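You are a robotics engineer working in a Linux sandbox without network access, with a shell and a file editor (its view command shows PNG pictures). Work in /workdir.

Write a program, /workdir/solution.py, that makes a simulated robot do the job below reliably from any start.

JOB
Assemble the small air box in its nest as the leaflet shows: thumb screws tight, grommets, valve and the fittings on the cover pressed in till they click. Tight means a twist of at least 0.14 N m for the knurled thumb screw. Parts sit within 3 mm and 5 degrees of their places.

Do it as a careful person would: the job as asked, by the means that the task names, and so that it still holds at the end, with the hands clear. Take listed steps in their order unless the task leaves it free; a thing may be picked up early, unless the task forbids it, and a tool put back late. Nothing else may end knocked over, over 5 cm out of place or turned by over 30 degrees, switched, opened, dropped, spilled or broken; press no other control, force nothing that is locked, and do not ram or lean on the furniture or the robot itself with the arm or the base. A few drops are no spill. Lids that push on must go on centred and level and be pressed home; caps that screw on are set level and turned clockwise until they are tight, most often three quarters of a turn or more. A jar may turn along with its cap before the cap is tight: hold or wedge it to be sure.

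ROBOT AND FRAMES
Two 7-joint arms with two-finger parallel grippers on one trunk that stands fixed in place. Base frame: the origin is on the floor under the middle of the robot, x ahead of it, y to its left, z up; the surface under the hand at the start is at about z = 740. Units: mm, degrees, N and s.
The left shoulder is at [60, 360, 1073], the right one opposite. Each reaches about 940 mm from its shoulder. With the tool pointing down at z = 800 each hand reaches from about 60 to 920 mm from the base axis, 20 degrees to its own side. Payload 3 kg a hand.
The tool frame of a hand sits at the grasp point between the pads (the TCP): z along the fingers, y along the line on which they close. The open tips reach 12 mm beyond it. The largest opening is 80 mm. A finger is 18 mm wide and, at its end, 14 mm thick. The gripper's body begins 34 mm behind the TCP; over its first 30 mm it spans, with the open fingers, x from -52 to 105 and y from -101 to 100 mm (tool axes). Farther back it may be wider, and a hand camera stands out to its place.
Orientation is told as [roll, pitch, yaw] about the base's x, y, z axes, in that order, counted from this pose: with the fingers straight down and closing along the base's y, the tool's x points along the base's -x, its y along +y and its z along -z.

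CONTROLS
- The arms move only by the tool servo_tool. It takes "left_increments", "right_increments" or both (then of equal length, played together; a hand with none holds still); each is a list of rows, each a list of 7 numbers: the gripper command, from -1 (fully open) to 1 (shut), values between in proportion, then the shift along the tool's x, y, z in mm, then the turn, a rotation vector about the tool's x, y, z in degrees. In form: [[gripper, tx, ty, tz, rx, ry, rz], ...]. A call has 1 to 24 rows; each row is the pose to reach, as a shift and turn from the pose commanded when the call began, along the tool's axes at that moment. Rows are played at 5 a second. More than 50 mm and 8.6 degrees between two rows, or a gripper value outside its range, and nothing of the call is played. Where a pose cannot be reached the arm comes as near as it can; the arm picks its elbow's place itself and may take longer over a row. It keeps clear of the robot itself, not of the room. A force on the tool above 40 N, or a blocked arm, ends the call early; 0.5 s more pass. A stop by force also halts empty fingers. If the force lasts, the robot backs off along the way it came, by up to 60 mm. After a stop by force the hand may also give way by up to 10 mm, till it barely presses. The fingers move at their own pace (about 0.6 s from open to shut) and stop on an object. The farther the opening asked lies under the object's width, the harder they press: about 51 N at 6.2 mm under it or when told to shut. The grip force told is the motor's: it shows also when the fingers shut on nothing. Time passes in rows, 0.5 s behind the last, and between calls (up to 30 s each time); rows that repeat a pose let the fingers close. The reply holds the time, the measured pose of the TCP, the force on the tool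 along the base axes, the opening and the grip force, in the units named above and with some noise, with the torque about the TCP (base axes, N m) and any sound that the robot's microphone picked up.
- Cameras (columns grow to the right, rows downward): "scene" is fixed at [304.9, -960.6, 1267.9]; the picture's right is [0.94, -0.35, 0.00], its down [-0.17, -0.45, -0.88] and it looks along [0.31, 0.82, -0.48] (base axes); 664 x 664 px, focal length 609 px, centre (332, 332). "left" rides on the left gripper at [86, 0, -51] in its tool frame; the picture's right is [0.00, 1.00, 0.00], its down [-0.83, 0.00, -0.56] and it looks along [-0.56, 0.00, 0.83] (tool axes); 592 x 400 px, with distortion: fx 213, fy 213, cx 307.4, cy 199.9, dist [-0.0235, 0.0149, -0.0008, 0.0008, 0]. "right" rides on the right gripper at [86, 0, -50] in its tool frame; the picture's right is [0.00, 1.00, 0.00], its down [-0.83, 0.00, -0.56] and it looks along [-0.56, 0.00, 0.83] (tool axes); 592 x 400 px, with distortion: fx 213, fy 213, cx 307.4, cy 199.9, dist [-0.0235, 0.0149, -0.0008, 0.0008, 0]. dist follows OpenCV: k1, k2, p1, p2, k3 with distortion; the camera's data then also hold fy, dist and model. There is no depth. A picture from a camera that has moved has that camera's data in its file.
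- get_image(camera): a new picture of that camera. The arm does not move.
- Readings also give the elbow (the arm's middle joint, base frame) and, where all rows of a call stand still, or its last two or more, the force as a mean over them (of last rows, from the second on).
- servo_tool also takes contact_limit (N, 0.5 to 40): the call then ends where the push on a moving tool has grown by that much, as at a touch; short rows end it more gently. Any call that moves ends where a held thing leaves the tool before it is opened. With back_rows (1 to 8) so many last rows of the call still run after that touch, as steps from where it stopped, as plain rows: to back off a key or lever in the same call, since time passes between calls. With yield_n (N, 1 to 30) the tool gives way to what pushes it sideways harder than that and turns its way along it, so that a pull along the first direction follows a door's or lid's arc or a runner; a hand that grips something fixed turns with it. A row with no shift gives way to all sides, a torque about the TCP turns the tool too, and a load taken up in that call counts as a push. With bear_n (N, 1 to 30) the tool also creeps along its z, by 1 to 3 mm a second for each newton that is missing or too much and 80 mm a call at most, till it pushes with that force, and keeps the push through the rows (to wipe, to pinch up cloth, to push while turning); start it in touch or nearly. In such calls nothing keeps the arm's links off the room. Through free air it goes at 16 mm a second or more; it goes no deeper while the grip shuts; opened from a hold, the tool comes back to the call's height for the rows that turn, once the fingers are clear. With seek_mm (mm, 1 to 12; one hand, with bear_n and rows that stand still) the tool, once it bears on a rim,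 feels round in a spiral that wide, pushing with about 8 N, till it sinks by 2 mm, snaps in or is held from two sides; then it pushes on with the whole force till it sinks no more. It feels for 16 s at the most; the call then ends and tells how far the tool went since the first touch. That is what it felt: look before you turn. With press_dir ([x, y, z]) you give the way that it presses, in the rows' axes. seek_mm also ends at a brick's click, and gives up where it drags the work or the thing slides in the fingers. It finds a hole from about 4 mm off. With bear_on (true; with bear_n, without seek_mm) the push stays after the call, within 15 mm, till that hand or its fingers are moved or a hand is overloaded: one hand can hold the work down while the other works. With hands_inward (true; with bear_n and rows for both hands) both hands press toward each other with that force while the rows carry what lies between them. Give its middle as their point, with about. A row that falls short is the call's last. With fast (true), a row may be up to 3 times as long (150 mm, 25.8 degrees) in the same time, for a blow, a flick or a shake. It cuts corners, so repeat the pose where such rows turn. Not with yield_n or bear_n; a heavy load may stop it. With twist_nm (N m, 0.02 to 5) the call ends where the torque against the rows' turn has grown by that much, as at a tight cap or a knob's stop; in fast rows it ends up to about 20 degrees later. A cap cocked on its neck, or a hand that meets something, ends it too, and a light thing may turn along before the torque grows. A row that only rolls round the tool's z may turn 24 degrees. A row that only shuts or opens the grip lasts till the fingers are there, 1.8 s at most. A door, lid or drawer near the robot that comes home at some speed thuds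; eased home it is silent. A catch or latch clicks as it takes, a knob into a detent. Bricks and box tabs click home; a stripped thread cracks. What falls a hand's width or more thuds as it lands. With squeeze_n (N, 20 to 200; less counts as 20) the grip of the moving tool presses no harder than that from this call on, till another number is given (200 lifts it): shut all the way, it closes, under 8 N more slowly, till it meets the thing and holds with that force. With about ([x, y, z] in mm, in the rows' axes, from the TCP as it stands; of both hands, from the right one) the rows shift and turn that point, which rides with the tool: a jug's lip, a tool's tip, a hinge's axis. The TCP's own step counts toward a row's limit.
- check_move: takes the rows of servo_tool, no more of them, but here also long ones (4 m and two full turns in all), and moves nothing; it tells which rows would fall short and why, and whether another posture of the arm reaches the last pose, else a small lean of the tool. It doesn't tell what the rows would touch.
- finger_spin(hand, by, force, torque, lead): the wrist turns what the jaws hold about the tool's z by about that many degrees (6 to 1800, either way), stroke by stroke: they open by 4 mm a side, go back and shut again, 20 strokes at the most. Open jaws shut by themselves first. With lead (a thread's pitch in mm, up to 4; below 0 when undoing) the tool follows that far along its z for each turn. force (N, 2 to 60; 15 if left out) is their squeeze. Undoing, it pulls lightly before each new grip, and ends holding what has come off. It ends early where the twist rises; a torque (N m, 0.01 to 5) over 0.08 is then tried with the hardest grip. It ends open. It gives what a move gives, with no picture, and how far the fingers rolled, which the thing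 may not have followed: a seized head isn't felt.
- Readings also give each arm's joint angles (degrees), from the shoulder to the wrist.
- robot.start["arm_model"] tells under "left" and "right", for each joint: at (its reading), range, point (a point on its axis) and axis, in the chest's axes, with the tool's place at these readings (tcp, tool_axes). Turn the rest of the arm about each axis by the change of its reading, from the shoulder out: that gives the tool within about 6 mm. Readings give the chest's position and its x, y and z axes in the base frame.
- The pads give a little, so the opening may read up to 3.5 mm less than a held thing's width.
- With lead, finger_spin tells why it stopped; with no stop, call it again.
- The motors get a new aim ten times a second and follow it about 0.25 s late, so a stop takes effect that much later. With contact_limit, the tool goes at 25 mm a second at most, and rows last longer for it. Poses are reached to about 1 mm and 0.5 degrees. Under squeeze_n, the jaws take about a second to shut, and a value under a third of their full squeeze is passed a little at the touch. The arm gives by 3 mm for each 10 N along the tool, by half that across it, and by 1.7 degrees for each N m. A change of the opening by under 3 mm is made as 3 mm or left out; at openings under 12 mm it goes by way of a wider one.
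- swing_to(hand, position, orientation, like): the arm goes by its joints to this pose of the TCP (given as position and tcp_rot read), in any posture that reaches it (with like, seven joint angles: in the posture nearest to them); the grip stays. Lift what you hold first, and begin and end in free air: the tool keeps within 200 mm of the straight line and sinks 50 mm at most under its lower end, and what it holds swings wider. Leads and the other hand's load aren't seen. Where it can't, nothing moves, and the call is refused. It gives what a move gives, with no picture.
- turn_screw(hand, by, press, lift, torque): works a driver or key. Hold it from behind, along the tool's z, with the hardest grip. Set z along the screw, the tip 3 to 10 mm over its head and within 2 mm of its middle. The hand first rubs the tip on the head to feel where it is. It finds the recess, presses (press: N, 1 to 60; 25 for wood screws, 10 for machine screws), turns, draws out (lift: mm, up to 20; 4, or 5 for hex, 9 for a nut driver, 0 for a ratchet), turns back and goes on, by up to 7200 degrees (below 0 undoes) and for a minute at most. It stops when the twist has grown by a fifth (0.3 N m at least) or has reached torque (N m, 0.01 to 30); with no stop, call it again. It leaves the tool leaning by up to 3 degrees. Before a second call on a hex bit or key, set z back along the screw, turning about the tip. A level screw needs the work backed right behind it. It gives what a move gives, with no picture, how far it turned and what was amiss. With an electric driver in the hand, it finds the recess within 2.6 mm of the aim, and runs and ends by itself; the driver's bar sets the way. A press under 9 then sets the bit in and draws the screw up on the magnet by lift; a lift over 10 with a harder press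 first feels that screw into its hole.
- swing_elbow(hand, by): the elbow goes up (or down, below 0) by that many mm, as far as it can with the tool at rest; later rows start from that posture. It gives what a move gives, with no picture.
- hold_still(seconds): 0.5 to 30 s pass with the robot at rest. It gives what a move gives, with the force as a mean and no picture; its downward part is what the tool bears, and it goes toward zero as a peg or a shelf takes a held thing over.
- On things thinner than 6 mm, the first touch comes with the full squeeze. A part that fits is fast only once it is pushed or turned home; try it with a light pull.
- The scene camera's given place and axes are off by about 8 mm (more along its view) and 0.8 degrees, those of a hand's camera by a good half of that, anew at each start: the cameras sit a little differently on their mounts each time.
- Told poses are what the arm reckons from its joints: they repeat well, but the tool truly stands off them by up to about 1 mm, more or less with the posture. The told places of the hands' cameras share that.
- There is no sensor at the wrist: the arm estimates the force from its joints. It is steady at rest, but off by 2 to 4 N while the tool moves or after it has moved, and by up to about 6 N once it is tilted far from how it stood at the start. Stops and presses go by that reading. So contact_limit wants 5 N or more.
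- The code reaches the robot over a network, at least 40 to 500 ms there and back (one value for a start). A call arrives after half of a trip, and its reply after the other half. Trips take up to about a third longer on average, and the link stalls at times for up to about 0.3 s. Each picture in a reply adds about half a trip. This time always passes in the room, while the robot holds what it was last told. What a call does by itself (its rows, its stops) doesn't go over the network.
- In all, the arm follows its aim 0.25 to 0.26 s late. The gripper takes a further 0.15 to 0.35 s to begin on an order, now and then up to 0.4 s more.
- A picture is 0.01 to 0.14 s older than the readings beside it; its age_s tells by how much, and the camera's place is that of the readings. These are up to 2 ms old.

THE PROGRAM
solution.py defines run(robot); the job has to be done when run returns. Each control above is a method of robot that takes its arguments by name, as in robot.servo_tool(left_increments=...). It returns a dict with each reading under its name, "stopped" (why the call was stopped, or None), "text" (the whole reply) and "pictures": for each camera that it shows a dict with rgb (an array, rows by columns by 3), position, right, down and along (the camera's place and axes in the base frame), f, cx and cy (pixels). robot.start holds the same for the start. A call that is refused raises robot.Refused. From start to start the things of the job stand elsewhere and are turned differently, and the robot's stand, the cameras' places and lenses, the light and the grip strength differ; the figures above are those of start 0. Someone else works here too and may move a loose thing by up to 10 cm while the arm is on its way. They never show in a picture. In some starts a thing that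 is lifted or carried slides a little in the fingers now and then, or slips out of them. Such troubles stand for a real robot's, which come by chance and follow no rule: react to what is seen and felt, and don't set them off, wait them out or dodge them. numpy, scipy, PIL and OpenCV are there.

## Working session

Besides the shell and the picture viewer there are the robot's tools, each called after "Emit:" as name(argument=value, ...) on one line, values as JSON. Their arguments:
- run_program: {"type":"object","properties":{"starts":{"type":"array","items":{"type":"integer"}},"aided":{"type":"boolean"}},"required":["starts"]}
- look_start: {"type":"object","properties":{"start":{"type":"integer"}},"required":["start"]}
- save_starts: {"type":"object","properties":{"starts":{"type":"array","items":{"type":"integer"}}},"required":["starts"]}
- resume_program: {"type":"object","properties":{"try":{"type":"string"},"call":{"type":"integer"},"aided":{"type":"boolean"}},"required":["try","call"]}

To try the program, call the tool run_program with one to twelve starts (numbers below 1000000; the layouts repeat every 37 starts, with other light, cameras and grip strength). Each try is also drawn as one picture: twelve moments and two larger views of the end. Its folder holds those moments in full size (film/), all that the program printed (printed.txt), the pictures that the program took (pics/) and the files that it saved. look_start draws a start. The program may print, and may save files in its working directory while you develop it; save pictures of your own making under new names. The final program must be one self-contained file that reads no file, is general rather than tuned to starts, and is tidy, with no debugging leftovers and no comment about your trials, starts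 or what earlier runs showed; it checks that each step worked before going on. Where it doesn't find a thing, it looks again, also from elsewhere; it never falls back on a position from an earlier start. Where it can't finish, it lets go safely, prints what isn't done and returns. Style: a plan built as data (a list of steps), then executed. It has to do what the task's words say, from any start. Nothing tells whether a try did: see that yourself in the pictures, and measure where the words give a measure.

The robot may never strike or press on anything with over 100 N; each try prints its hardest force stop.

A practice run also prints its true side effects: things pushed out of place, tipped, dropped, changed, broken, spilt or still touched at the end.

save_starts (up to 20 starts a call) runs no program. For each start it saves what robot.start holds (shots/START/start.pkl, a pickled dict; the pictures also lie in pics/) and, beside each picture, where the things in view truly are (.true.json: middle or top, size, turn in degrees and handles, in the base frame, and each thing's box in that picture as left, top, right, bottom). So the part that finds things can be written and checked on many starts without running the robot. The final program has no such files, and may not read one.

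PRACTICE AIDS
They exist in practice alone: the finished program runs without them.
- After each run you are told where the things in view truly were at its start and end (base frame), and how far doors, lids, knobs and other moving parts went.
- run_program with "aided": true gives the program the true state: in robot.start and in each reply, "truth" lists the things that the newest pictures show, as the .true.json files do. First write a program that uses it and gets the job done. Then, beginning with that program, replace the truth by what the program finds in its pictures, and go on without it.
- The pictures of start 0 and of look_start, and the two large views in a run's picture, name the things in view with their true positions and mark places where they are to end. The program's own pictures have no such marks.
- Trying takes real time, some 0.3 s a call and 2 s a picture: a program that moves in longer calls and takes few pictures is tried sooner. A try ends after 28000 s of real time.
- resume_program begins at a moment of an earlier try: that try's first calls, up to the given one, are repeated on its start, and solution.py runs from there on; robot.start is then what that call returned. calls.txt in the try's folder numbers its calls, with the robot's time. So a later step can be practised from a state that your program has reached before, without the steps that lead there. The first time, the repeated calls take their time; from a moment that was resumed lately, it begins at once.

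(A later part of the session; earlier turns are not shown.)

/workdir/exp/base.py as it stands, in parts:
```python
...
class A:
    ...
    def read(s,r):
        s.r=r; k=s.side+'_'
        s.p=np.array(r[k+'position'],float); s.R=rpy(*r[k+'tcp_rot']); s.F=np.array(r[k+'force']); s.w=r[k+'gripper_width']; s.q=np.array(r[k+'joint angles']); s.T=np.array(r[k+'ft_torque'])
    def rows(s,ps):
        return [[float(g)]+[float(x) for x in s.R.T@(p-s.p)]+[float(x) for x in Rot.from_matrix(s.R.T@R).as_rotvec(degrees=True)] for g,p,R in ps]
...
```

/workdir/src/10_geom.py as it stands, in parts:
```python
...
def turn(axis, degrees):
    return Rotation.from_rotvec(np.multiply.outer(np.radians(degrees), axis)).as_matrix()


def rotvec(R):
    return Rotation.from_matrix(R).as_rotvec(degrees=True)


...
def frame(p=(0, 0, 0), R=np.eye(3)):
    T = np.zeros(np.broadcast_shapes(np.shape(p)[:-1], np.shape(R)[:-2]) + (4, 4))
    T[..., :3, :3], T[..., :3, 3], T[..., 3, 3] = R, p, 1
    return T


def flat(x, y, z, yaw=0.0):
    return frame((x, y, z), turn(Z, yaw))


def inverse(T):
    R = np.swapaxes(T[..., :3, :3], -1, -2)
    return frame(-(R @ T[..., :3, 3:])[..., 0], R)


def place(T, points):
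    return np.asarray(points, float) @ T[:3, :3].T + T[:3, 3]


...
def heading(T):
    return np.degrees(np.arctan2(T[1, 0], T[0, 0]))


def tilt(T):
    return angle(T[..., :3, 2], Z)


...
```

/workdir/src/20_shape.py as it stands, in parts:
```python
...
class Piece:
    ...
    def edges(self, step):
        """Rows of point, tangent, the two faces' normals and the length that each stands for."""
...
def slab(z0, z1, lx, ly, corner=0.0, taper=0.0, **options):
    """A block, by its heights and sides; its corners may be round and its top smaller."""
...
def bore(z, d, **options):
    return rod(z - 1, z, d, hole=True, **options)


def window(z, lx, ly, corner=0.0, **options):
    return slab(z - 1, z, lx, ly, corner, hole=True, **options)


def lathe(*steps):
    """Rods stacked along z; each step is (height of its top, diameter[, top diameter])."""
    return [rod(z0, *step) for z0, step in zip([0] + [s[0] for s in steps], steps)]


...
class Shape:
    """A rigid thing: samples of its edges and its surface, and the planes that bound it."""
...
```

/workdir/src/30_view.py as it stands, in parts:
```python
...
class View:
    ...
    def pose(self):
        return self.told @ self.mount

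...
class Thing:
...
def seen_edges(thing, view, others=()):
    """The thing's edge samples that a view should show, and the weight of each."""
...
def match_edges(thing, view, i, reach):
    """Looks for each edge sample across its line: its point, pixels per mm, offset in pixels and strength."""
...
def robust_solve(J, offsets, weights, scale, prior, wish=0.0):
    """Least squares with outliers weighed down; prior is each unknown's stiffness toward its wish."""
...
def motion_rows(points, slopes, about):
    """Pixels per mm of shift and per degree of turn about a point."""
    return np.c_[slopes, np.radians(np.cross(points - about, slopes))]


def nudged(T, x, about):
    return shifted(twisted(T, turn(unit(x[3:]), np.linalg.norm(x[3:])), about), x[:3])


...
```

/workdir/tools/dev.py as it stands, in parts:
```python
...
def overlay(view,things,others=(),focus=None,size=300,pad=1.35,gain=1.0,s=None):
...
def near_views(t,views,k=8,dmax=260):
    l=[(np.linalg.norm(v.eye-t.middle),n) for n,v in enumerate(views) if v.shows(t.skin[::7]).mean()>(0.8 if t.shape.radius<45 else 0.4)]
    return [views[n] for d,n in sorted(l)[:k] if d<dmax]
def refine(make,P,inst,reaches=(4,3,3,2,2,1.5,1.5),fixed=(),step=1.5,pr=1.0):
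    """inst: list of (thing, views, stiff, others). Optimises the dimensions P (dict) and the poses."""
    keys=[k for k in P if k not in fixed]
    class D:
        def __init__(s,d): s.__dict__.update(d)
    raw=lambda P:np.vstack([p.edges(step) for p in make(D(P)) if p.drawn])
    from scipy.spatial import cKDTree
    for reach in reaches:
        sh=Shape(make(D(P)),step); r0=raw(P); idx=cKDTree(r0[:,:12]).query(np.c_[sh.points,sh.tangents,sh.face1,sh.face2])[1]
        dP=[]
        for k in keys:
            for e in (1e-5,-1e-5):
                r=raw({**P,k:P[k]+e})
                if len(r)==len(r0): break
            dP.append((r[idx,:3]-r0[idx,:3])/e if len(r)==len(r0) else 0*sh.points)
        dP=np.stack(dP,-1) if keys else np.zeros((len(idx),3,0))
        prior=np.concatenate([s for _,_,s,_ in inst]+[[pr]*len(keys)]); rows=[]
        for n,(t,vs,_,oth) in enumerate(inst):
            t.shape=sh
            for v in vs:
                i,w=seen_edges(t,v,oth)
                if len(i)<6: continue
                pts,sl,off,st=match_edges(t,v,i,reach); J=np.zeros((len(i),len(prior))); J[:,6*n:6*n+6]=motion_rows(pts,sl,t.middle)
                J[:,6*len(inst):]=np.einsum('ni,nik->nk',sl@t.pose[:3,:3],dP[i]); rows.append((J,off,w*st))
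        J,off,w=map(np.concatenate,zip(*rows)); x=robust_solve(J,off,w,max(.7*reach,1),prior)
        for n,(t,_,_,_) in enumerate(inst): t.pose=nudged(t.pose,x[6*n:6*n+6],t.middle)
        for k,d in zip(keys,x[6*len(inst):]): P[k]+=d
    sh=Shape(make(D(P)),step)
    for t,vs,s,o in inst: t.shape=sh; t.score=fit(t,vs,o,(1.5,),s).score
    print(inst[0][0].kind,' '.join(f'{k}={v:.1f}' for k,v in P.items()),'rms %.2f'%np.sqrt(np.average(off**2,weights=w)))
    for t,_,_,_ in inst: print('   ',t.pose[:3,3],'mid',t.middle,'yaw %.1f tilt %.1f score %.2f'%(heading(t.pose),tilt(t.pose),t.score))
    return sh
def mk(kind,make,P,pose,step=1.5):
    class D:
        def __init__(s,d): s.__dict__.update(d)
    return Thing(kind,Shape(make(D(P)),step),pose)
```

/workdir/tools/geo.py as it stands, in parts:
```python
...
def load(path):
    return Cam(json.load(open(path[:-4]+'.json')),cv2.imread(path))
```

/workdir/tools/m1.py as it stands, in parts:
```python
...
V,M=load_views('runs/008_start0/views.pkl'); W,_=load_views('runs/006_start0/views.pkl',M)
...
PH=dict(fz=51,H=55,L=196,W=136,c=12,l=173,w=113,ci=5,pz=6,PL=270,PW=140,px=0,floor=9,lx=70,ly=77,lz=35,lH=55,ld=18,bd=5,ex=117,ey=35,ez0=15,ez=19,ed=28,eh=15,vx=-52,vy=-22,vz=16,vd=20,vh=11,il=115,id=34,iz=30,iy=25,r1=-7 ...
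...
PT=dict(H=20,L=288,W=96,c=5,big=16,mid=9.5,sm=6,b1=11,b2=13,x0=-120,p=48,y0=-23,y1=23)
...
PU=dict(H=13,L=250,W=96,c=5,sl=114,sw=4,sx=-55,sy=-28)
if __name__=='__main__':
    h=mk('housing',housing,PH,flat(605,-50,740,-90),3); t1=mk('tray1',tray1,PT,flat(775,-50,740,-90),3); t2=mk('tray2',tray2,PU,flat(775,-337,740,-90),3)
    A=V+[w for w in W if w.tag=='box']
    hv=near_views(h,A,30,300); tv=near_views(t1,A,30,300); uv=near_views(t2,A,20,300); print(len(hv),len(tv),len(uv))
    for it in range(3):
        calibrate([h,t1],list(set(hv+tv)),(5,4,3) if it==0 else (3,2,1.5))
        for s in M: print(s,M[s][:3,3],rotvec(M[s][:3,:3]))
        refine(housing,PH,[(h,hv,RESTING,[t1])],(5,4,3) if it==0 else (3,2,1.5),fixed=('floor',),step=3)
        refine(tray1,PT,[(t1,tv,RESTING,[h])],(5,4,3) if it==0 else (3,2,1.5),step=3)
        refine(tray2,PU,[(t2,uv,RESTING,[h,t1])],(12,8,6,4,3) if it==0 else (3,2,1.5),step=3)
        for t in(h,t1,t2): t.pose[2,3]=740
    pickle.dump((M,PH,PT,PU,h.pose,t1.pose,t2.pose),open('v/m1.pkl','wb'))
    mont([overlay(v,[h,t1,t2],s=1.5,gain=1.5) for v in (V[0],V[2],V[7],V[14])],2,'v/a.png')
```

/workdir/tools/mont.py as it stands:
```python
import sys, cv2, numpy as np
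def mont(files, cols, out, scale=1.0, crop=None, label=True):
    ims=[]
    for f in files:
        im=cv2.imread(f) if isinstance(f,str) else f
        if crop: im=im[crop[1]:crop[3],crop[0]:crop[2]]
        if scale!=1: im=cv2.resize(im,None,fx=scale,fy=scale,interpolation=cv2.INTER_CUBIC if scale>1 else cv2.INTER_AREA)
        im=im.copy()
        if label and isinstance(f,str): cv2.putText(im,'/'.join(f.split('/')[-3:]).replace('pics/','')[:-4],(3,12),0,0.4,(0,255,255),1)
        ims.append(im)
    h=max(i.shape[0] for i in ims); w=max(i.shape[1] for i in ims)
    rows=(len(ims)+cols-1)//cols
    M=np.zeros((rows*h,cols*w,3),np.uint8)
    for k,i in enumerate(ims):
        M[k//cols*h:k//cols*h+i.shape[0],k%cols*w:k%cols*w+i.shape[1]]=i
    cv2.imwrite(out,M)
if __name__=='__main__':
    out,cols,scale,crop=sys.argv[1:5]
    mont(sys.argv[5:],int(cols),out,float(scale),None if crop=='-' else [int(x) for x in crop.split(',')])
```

View /workdir/v/a.png

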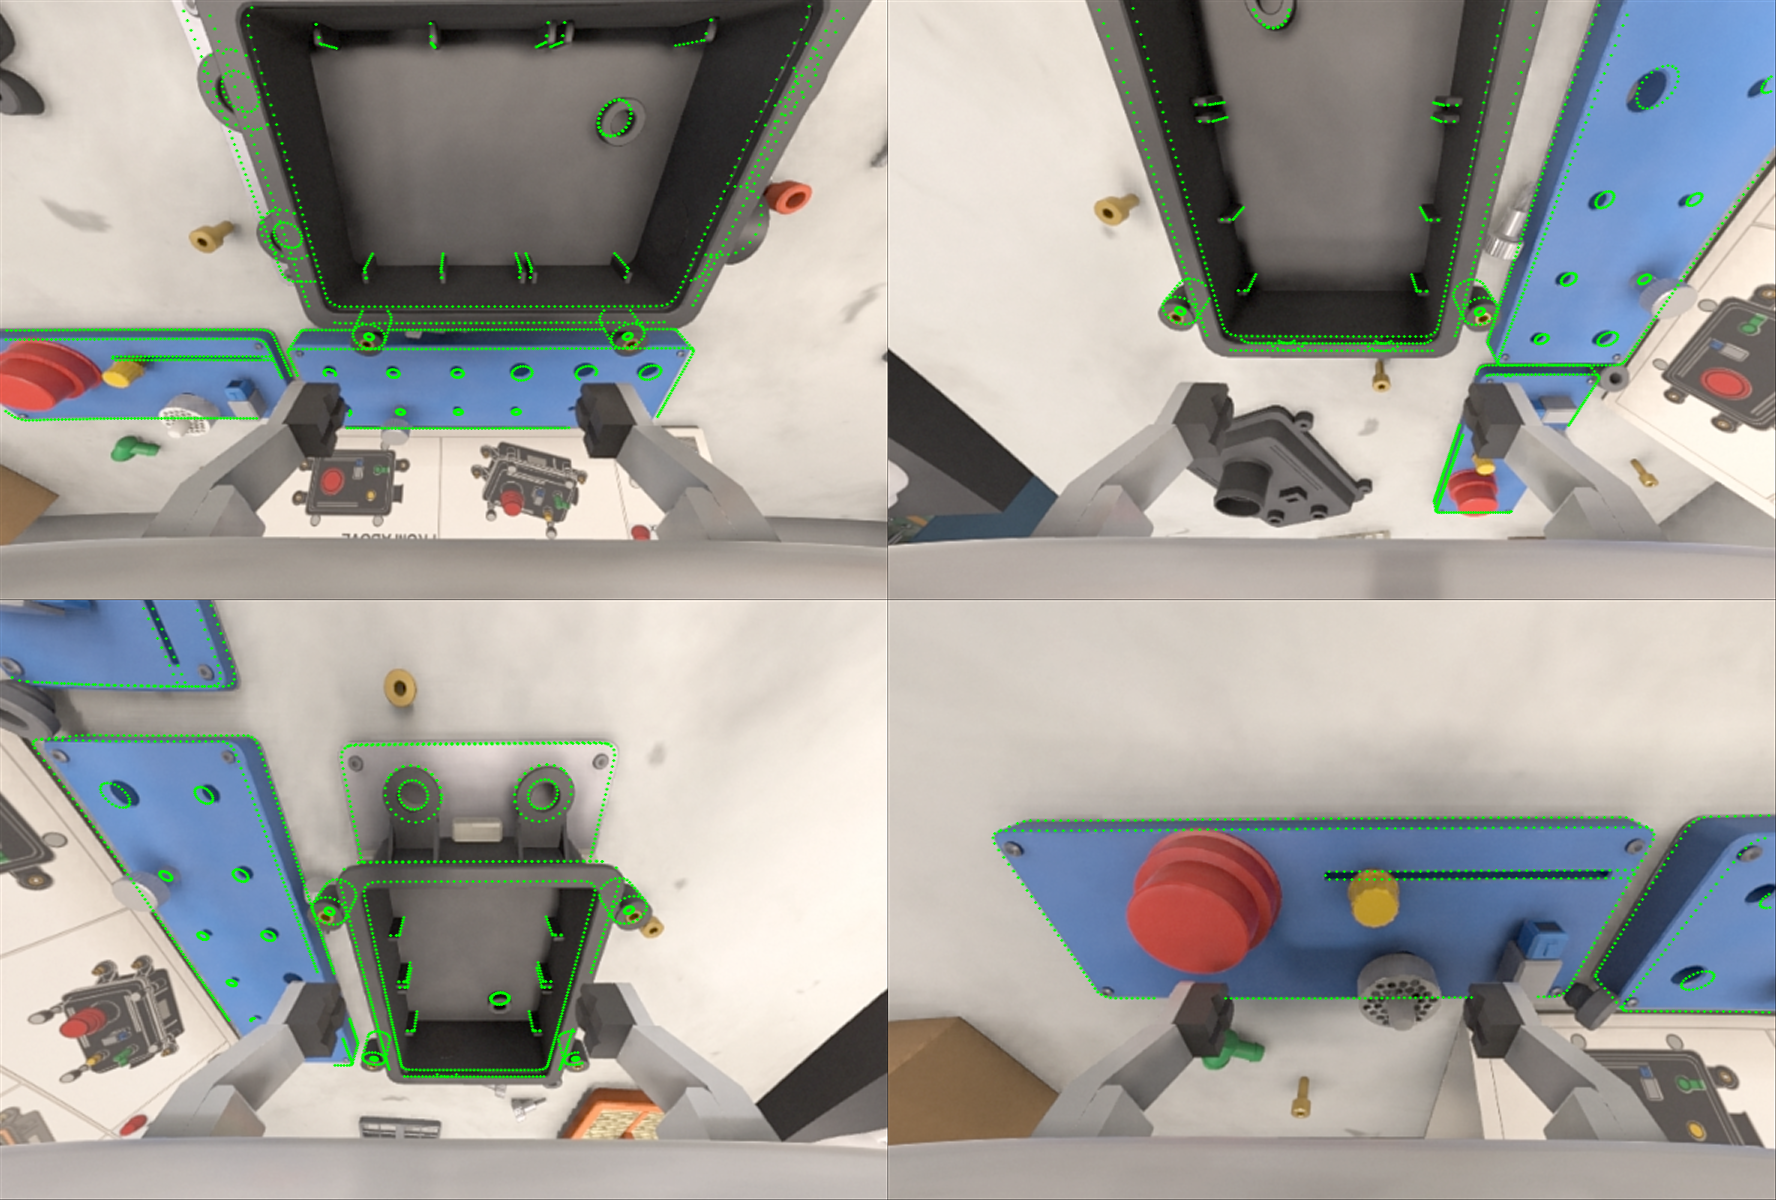

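```bash
cd /workdir; python3 - <<'E'
s=open('tools/dev.py').read()
a=s.index('def refine('); b=s.index('def mk(')
s=s[:a]+'''class D:
    def __init__(s,d): s.__dict__.update(d)
def refine(models,reaches=(4,3,3,2,2,1.5,1.5),mounts=(),pr=1.0,quiet=False):
    """models: list of (make,P,fixed,step,[(thing,views,stiff,others)]). Optimises dimensions, poses and (optionally) mounts."""
    from scipy.spatial import cKDTree
    for reach in reaches:
        prior=[]; blocks=[]
        for make,P,fixed,step,inst in models:
            keys=[k for k in P if k not in fixed]
            raw=lambda P:np.vstack([p.edges(step) for p in make(D(P)) if p.drawn])
            sh=Shape(make(D(P)),step); r0=raw(P); idx=cKDTree(r0[:,:12]).query(np.c_[sh.points,sh.tangents,sh.face1,sh.face2])[1]; dP=[]
            for k in keys:
                for e in (1e-5,-1e-5):
                    r=raw({**P,k:P[k]+e})
                    if len(r)==len(r0): break
                dP.append((r[idx,:3]-r0[idx,:3])/e if len(r)==len(r0) else 0*sh.points)
            dP=np.stack(dP,-1) if keys else np.zeros((len(idx),3,0))
            k0=len(prior); prior+=[pr]*len(keys); ii=[]
            for t,vs,s,o in inst: t.shape=sh; ii.append(len(prior)); prior+=list(s)
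            blocks.append((keys,dP,k0,ii))
        m0=len(prior); prior+=([.5]*3+[20.]*3)*len(mounts); prior=np.array(prior); rows=[]
        for (make,P,fixed,step,inst),(keys,dP,k0,ii) in zip(models,blocks):
            for (t,vs,_,oth),n in zip(inst,ii):
                for v in vs:
                    i,w=seen_edges(t,v,oth)
                    if len(i)<6: continue
                    pts,sl,off,st=match_edges(t,v,i,reach); J=np.zeros((len(i),len(prior)),'f4'); J[:,n:n+6]=motion_rows(pts,sl,t.middle)
                    J[:,k0:k0+len(keys)]=np.einsum('ni,nik->nk',sl@t.pose[:3,:3],dP[i])
                    for j,m in enumerate(mounts):
                        if v.mount is m: J[:,m0+6*j:m0+6*j+6]=-motion_rows(place(inverse(v.pose),pts),sl@v.pose[:3,:3],0)
                    rows.append((J,off,w*st))
        J,off,w=map(np.concatenate,zip(*rows)); x=robust_solve(J,off,w,max(.7*reach,1),prior)
        for (make,P,fixed,step,inst),(keys,dP,k0,ii) in zip(models,blocks):
            for (t,_,_,_),n in zip(inst,ii): t.pose=nudged(t.pose,x[n:n+6],t.middle)
            for k,d in zip(keys,x[k0:]): P[k]+=d
        for j,m in enumerate(mounts): m[:]=m@nudged(np.eye(4),x[m0+6*j:m0+6*j+6],np.zeros(3))
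    for make,P,fixed,step,inst in models:
        sh=Shape(make(D(P)),step)
        for t,vs,s,o in inst: t.shape=sh; t.score=fit(t,vs,o,(1.5,),s).score
        if quiet: continue
        print(inst[0][0].kind,' '.join(f'{k}={v:.1f}' for k,v in P.items()))
        for t,_,_,_ in inst: print('   ',t.pose[:3,3],'mid',t.middle,'yaw %.1f tilt %.1f score %.2f'%(heading(t.pose),tilt(t.pose),t.score))
    for m in mounts: print('mount',m[:3,3],rotvec(m[:3,:3]))
    print('median off %.2f'%np.median(abs(off[w>0.3])))
def mk(kind,make,P,pose,step=1.5): return Thing(kind,Shape(make(D(P)),step),pose)
'''
open('tools/dev.py','w').write(s)
s=open('tools/m1.py').read()
s=s[:s.index("if __name__")]+'''if __name__=='__main__':
    PH.update(fz=55,H=60,lH=60,lz=42,ez0=19,ez=23,vz=19,floor=10,rz=34,iz=32,PL=274,PW=144,ex=117,ey=34,r1=-72,r2=-19,r3=-13,r4=31,r5=73,lx=69.5,ly=76.5,vx=-55,vy=-25)
    PT.update(H=21,big=15,mid=9,sm=6.5,c=4)
    PU.update(H=12,L=249,sl=114,sx=-57,c=5)
    h=mk('housing',housing,PH,flat(610,-50,740,-90),3); t1=mk('tray1',tray1,PT,flat(775,-50,740,-90),3); t2=mk('tray2',tray2,PU,flat(775,-339,740,-90),3)
    M['right'][:]=nudged(np.eye(4),np.array([1,3,-4,0,-.3,0.1]),np.zeros(3))
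    A=V+[w for w in W if w.tag=='box']
    hv=near_views(h,A,30,300); tv=near_views(t1,A,30,300); uv=near_views(t2,A,20,300); print(len(hv),len(tv),len(uv))
    MM=lambda f:[(housing,PH,f or('floor','rt','fz','ez0'),3,[(h,hv,RESTING,[t1])]),(tray1,PT,(),3,[(t1,tv,RESTING,[h])]),(tray2,PU,(),3,[(t2,uv,RESTING,[h,t1])])]
    refine(MM(None),(8,8,6,6,5,4),list(M.values()),pr=30,quiet=True)
    refine(MM(None),(4,3,3,2,2,1.5,1.5),list(M.values()))
    pickle.dump((M,PH,PT,PU,h.pose,t1.pose,t2.pose),open('v/m1.pkl','wb'))
    mont([overlay(v,[h,t1,t2],s=1.5,gain=1.5) for v in (V[0],V[53],V[7],V[14])],2,'v/a.png')
'''
open('tools/m1.py','w').write(s)
E
time python3 tools/m1.py
```

```text
26 17 20
mount [-1.88 -1.34 -0.93] [ 0.06 -0.01  0.24]
mount [ 1.34  3.46 -6.73] [ 0.   -0.43  0.07]
median off 0.50
housing fz=55.0 H=61.0 L=195.5 W=135.7 c=11.8 l=174.6 w=114.4 ci=7.0 pz=6.3 PL=281.9 PW=150.3 px=0.1 floor=10.0 lx=70.1 ly=77.0 lz=44.0 lH=61.4 ld=17.5 bd=4.4 ex=118.3 ey=34.1 ez0=19.0 ez=24.0 ed=29.3 eh=15.0 vx=-54.3 vy=-21.5 vz=16.8 vd=15.2 vh=15.1 il=122.1 id=34.7 iz=30.7 iy=24.3 r1=-74.1 r2=-18.3 r3=-15.0 r4=30.0 r5=74.2 rz=32.6 rt=2.0 ry=50.1
    [609.68 -49.5  740.  ] mid [609.68 -49.6  770.71] yaw -90.0 tilt 0.0 score 0.63
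tray1 H=18.2 L=289.7 W=95.9 c=6.0 big=15.0 mid=8.7 sm=6.1 b1=11.0 b2=12.9 x0=-119.9 p=48.0 y0=-23.1 y1=22.9
    [774.77 -49.32 740.  ] mid [774.77 -49.32 749.12] yaw -90.0 tilt 0.0 score 0.76
tray2 H=11.2 L=249.8 W=95.7 c=6.1 sl=114.3 sw=3.6 sx=-58.2 sy=-27.9
    [ 774.52 -339.62  740.  ] mid [ 774.52 -339.62  745.58] yaw -90.0 tilt 0.0 score 0.69
mount [-1.93 -0.84 -1.51] [ 0.06 -0.02  0.27]
mount [ 1.33  3.83 -7.36] [-0.05 -0.43  0.07]
median off 0.35
real	0m17.169s
user	0m27.207s
sys	0m0.401s
```

View /workdir/v/a.png

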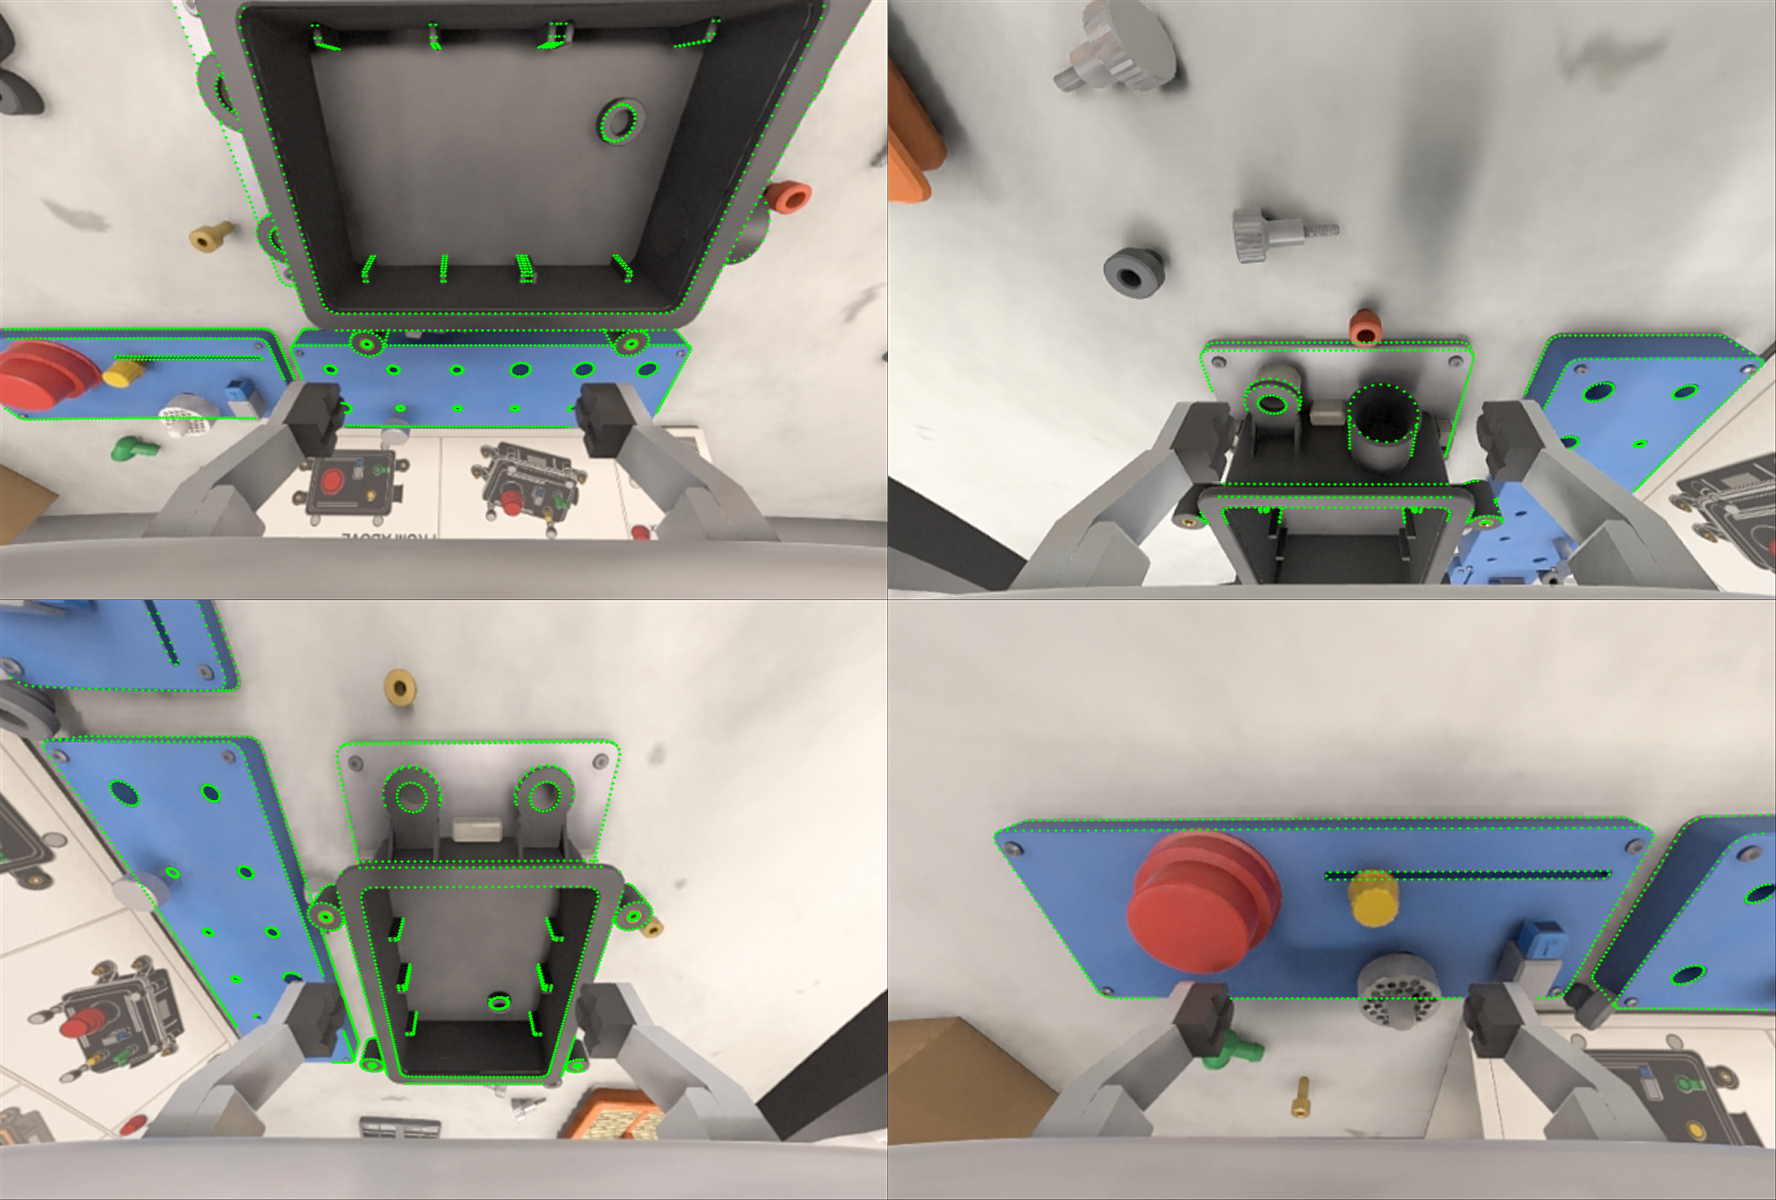

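```bash
cd /workdir; cat > tools/m2.py <<'E'
from m1 import *
M0,PH,PT,PU,hp,t1p,t2p=pickle.load(open('v/m1.pkl','rb'))
for s in M: M[s][:]=M0[s]
h=mk('housing',housing,PH,hp,3); t1=mk('tray1',tray1,PT,t1p,3); t2=mk('tray2',tray2,PU,t2p,3)
A=V+[w for w in W if w.tag=='box']
def cover(d):
    P=[slab(0,d.fz,d.L,d.W,d.c),slab(d.fz,d.H,d.l,d.w,d.ci,taper=d.tp),rod(d.H,d.tH,d.td,at=(d.tx,0)),bore(d.tH,d.ti,at=(d.tx,0))]
    for s in(1,-1):
        for t in(1,-1): a=(s*d.lx,t*d.ly); P+=[rod(d.lz,d.lH,d.ld,at=a),bore(d.lH,d.bd,at=a)]
    for a in((d.ax,d.ay),(d.bx,d.by)): P+=[rod(d.H,d.bz,d.bo,at=a),bore(d.bz,d.bi,at=a)]
    P+=[slab(d.H,d.sz,d.sl,d.sw,2,at=(d.sx,d.sy)),window(d.sz,d.hl,d.hw,at=(d.sx,d.sy))]
    return P
PC=dict(fz=7,L=196,W=136,c=12,H=27,l=182,w=122,ci=12,tp=5,tH=58,td=46,ti=41,tx=40,lx=70,ly=77,lz=0,lH=9,ld=18,bd=6,ax=-47,ay=27,bx=-56,by=-23,bz=33,bo=19,bi=11,sz=33,sl=20,sw=24,sx=-13,sy=-17,hl=10,hw=14)
def filt(d): return [slab(0,d.z0,d.l,d.w,4),slab(d.z0,d.H,d.L,d.W,d.c),window(d.H,d.il,d.iw,3),slab(d.H,d.hz,d.hl,d.hw)]
PF=dict(z0=18,l=170,w=110,H=22,L=186,W=126,c=8,il=164,iw=104,hz=36,hl=50,hw=10)
def grid(d):
    P=[slab(0,d.H,d.L,d.W,d.c,solid=False),window(d.H,d.L-2*d.t,d.W-2*d.t,3),slab(0,d.sH,d.L-2*d.t,d.sw)]
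    for s in(1,-1):
        P+=[slab(0,d.H,d.L-6,d.t,at=(0,s*(d.W-d.t)/2),drawn=False),slab(0,d.H,d.t,d.W-6,at=(s*(d.L-d.t)/2,0),drawn=False),
            slab(0,d.bH,d.bt,d.W-2*d.t,at=(s*d.x1,0)),slab(0,d.cH,d.ct,d.W-2*d.t,at=(s*d.x2,0))]
        for t in(1,-1): P+=[slab(0,d.cH,d.L/2-d.t-d.x1,d.ct,at=(s*(d.L/2-d.t+d.x1)/2,t*d.y1))]
    return P
PG=dict(H=8,L=171,W=111,c=6,t=3.5,sH=9,sw=11,bH=8,bt=2.5,cH=6,ct=1.8,x1=29,x2=56,y1=27)
def baffle(d): return [slab(0,d.H,d.t,d.L),slab(d.z0,d.hz,d.hw,d.hl)]
PB=dict(H=20,t=2.4,L=112,z0=11,hz=22,hw=12,hl=40)
def grommet(d): return [rod(0,d.z,d.d),rod(d.z,d.H,d.D),bore(d.H,d.b)]
PGr=dict(z=10,d=14.5,H=18,D=22,b=9)
PBu=dict(z=17,d=8,H=25,D=14,b=5)
PV=dict(z=8,d=10,H=18,D=16,b=9)
def screw(d): return lathe((d.z1,d.d1),(d.z2,d.d2),(d.H,d.D))
PS=dict(z1=15,d1=5,z2=31,d2=10,H=43,D=22)
def bung(d): return lathe((d.z1,d.d1),(d.z2,d.d2),(d.H,d.D))
PBg=dict(z1=8,d1=11,z2=10,d2=18,H=21,D=16)
def straight(d): return lathe((d.z1,d.d1),(d.H,d.D))
PSt=dict(z1=13,d1=39,H=26,D=11)
def cap(d): return lathe((d.z1,d.d1),(d.z2,d.d2),(d.H,d.D))
PCa=dict(z1=2,d1=55,z2=13,d2=52,H=28,D=44)
def elbow(d): return [rod(0,d.z1,d.d1),rod(d.z1,d.z2,d.d2),rod(d.z2,d.H-3,d.D),rod(d.H-3,d.H,d.D,d.D-5),rod(0,d.sl,d.sd,T=ALONG_X,at=(-d.sz,0))]
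PE=dict(z1=8,d1=11,z2=10,d2=18,H=31,D=15,sl=26,sd=10,sz=23)
def sensor(d): return [slab(0,d.z1,d.a,d.b),slab(d.z1,d.H,d.L,d.W,at=(d.x,0)),slab(d.p0,d.p1,d.pl,d.pw,at=(d.x+d.L/2+d.pl/2,0))]
PSe=dict(z1=10,a=13,b=9,H=23,L=24,W=16,x=0,p0=11,p1=22,pl=13,pw=14)
def centred(kind,make,P,c,R):
    t=mk(kind,make,P,frame(R=R),1.0); t.pose[:3,3]=np.array(c)-R@t.shape.middle; return t
def multi(t,Rs,others,spread=(0,),stiff=ANY_WAY):
    vs=near_views(t,A,8); l=[]
    for R in Rs:
        for o in spread:
            u=t.at(frame(t.middle+o-R@t.shape.middle,R)); l.append(fit(u,vs,others,(10,8,6,4,3,2,1.5),stiff))
    return max(l,key=lambda u:u.score)
lie=lambda e=90:[turn(Z,y)@turn(Y,e) for y in range(0,360,20)]
if __name__=='__main__':
    O=[h,t1,t2]; I=lambda t,s=RESTING,k=8:(t,near_views(t,A,k,300),s,O)
    c=mk('cover',cover,PC,flat(539,-384,740,116),2); f=mk('filter',filt,PF,flat(417,272,740,-96),2); g=mk('grid',grid,PG,flat(715,354,740,-97),2); b=mk('baffle',baffle,PB,flat(625,-568,740,-74),2)
    gr=[mk('grommet',grommet,PGr,flat(523,140,740)),mk('grommet',grommet,PGr,flat(715,353,749))]
    gt=multi(centred('grommet',grommet,PGr,(818,-208,759),np.eye(3)),lie(30),O)
    bu=[mk('bush',grommet,PBu,flat(*p,740)) for p in((491,-80),(933,-365),(645,-215))]; va=mk('valve',grommet,PV,flat(625,108,740))
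    sc=[multi(centred('screw',screw,PS,p,np.eye(3)),lie(75),O) for p in((592,156,748),(537,214,748))]; s3=mk('screw',screw,PS,flat(798,-122,744))
    bg=mk('bung',bung,PBg,flat(748,-321,753)); st=mk('straight',straight,PSt,flat(809,-306,753))
    ca=multi(mk('cap',cap,PCa,flat(755,-392,753)),[np.eye(3)],O,[np.array([x,y,0]) for x in(-8,0,8) for y in (-8,0,8)],RESTING)
    el=multi(centred('elbow',elbow,PE,(886,-398,748),np.eye(3)),[R@turn(Z,s) for R in lie()[::2] for s in(90,-90)],O,[np.array([x,y,0]) for x in(-4,4) for y in (-4,4)])
    se=mk('sensor',sensor,PSe,flat(792,-248,743,180))
    MM=[(cover,PC,('tH','lz'),2,[I(c,k=12)]),(filt,PF,('hz',),2,[I(f,k=12)]),(grid,PG,('sH',),2,[I(g,k=12)]),(baffle,PB,('hz',),2,[I(b)]),
        (grommet,PGr,('H',),1,[I(t) for t in gr]+[I(gt,ANY_WAY)]),(grommet,PBu,('H',),1,[I(t) for t in bu]),(grommet,PV,('H',),1,[I(va)]),
        (screw,PS,('H',),1,[I(t,ANY_WAY) for t in sc]+[I(s3)]),(bung,PBg,('H',),1,[I(bg)]),(straight,PSt,('H',),1,[I(st)]),(cap,PCa,(),1.5,[I(ca)]),(elbow,PE,('z1',),1,[I(el,ANY_WAY)]),(sensor,PSe,('x','a','b'),1,[I(se)])]
    fx=[(housing,PH,tuple(PH),3,[(h,near_views(h,A,20,300),LEVEL,[t1])]),(tray1,PT,tuple(PT),3,[(t1,near_views(t1,A,20,300),LEVEL,[h])]),(tray2,PU,tuple(PU),3,[(t2,near_views(t2,A,12,300),LEVEL,[h,t1])])]
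    refine(MM+fx,(6,5,4,4),list(M.values()),pr=8,quiet=True)
    refine(MM+fx,(3,3,2,2,1.5,1.5),list(M.values()))
    pickle.dump((M,[(m[0].__name__,m[1],[(i[0].kind,i[0].pose) for i in m[4]]) for m in MM+fx]),open('v/m2.pkl','wb'))
    ims=[overlay(v,[m[4][0][0]],O,gain=1.5,size=220,pad=1.1) for m in MM[4:] for v in m[4][0][1][:8:2]]
    mont(ims,8,'v/a.png'); mont([overlay(v,[m[4][0][0]],O,gain=1.7,size=440,pad=1.05) for m in MM[:4] for v in m[4][0][1][2:6:2]],4,'v/b.png')
E
time python3 tools/m2.py | grep -v "^housing\|^tray"
```

```text
mount [-1.76  0.21 -2.46] [ 0.25 -0.03  0.2 ]
mount [ 1.3   4.41 -8.33] [-0.02 -0.42  0.07]
median off 0.48
cover fz=6.9 L=195.7 W=135.7 c=11.6 H=24.8 l=177.4 w=124.0 ci=23.8 tp=1.7 tH=58.0 td=41.4 ti=41.4 tx=46.1 lx=70.0 ly=77.2 lz=0.0 lH=9.9 ld=17.2 bd=6.1 ax=-47.0 ay=27.7 bx=-57.2 by=-22.9 bz=30.5 bo=15.9 bi=15.9 sz=31.5 sl=18.3 sw=24.2 sx=-12.1 sy=-18.0 hl=9.4 hw=13.4
    [ 538.58 -383.17  740.  ] mid [ 538.58 -383.17  769.  ] yaw 116.0 tilt 0.0 score 0.69
filter z0=19.9 l=167.2 w=106.2 H=22.7 L=185.8 W=125.7 c=7.8 il=161.8 iw=103.8 hz=36.0 hl=50.9 hw=10.5
    [417.08 273.11 740.  ] mid [417.08 273.11 758.  ] yaw -96.0 tilt 0.0 score 0.72
grid H=8.6 L=171.1 W=111.1 c=6.7 t=3.5 sH=9.0 sw=10.7 bH=8.1 bt=0.1 cH=4.7 ct=-1.3 x1=27.9 x2=57.6 y1=27.8
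    [714.36 356.15 740.  ] mid [714.36 356.15 744.5 ] yaw -96.8 tilt 0.0 score 0.60
baffle H=21.4 t=2.5 L=111.5 z0=13.6 hz=22.0 hw=11.5 hl=39.2
    [ 624.65 -567.87  740.  ] mid [ 624.65 -567.87  751.  ] yaw -74.1 tilt 0.0 score 0.53
grommet z=10.1 d=12.3 H=18.0 D=21.6 b=9.1
    [523.12 141.65 740.  ] mid [523.12 141.65 749.  ] yaw -0.1 tilt 0.0 score 0.62
    [714.71 354.78 749.  ] mid [714.71 354.78 758.  ] yaw 0.8 tilt 0.0 score 0.67
    [ 817.82 -212.25  751.17] mid [ 817.78 -207.85  759.02] yaw 57.8 tilt 29.3 score 0.60
bush z=17.1 d=7.2 H=25.0 D=13.4 b=5.4
    [491.18 -79.25 740.  ] mid [491.18 -79.25 752.5 ] yaw -4.7 tilt 0.0 score 0.74
    [ 932.34 -364.77  740.  ] mid [ 932.34 -364.77  752.5 ] yaw 5.6 tilt 0.0 score 0.73
    [ 644.65 -215.06  740.  ] mid [ 644.65 -215.06  752.5 ] yaw -6.2 tilt 0.0 score 0.74
valve z=8.0 d=8.7 H=18.0 D=15.5 b=8.5
    [625.03 109.61 740.  ] mid [625.03 109.61 749.  ] yaw -2.0 tilt 0.0 score 0.68
screw z1=16.2 d1=4.9 z2=32.6 d2=11.0 H=43.0 D=21.3
    [612.7  156.76 741.23] mid [592.12 157.64 747.4 ] yaw -118.9 tilt 73.3 score 0.59
    [516.77 210.36 741.14] mid [536.66 215.99 747.05] yaw 30.6 tilt 74.0 score 0.56
    [ 797.48 -121.46  744.  ] mid [ 797.48 -121.46  765.5 ] yaw -2.5 tilt 0.0 score 0.52
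bung z1=9.0 d1=9.8 z2=9.3 d2=19.1 H=21.0 D=15.7
    [ 747.9  -320.12  753.  ] mid [ 747.9  -320.12  763.5 ] yaw -4.9 tilt 0.0 score 0.60
straight z1=13.5 d1=39.2 H=26.0 D=11.9
    [ 808.41 -305.62  753.  ] mid [ 808.41 -305.62  766.  ] yaw 1.8 tilt 0.0 score 0.68
cap z1=0.7 d1=55.1 z2=12.0 d2=51.1 H=26.2 D=41.3
    [ 753.4  -384.88  753.  ] mid [ 753.4  -384.88  766.1 ] yaw 4.9 tilt 0.0 score 0.73
elbow z1=8.0 d1=11.1 z2=10.0 d2=18.7 H=30.5 D=15.7 sl=25.8 sd=10.6 sz=21.9
    [ 891.93 -423.26  748.86] mid [ 884.15 -407.87  747.38] yaw 54.9 tilt 91.7 score 0.60
sensor z1=11.1 a=13.0 b=9.0 H=24.1 L=26.0 W=18.1 x=0.0 p0=14.5 p1=23.1 pl=14.1 pw=14.1
    [ 792.69 -247.66  743.  ] mid [ 785.62 -247.68  755.07] yaw -179.8 tilt 0.0 score 0.57
    [609.78 -49.53 740.98] mid [609.78 -49.62 771.69] yaw -90.0 tilt 0.0 score 0.64
    [774.8  -49.26 740.93] mid [774.8  -49.26 750.05] yaw -90.0 tilt 0.0 score 0.76
    [ 774.51 -339.55  740.86] mid [ 774.51 -339.55  746.43] yaw -90.0 tilt 0.0 score 0.70
mount [-1.76  0.28 -2.42] [ 0.26 -0.03  0.2 ]
mount [ 1.31  4.26 -8.2 ] [-0.06 -0.42  0.07]
median off 0.36
real	0m38.634s
user	0m49.390s
sys	0m3.344s
```

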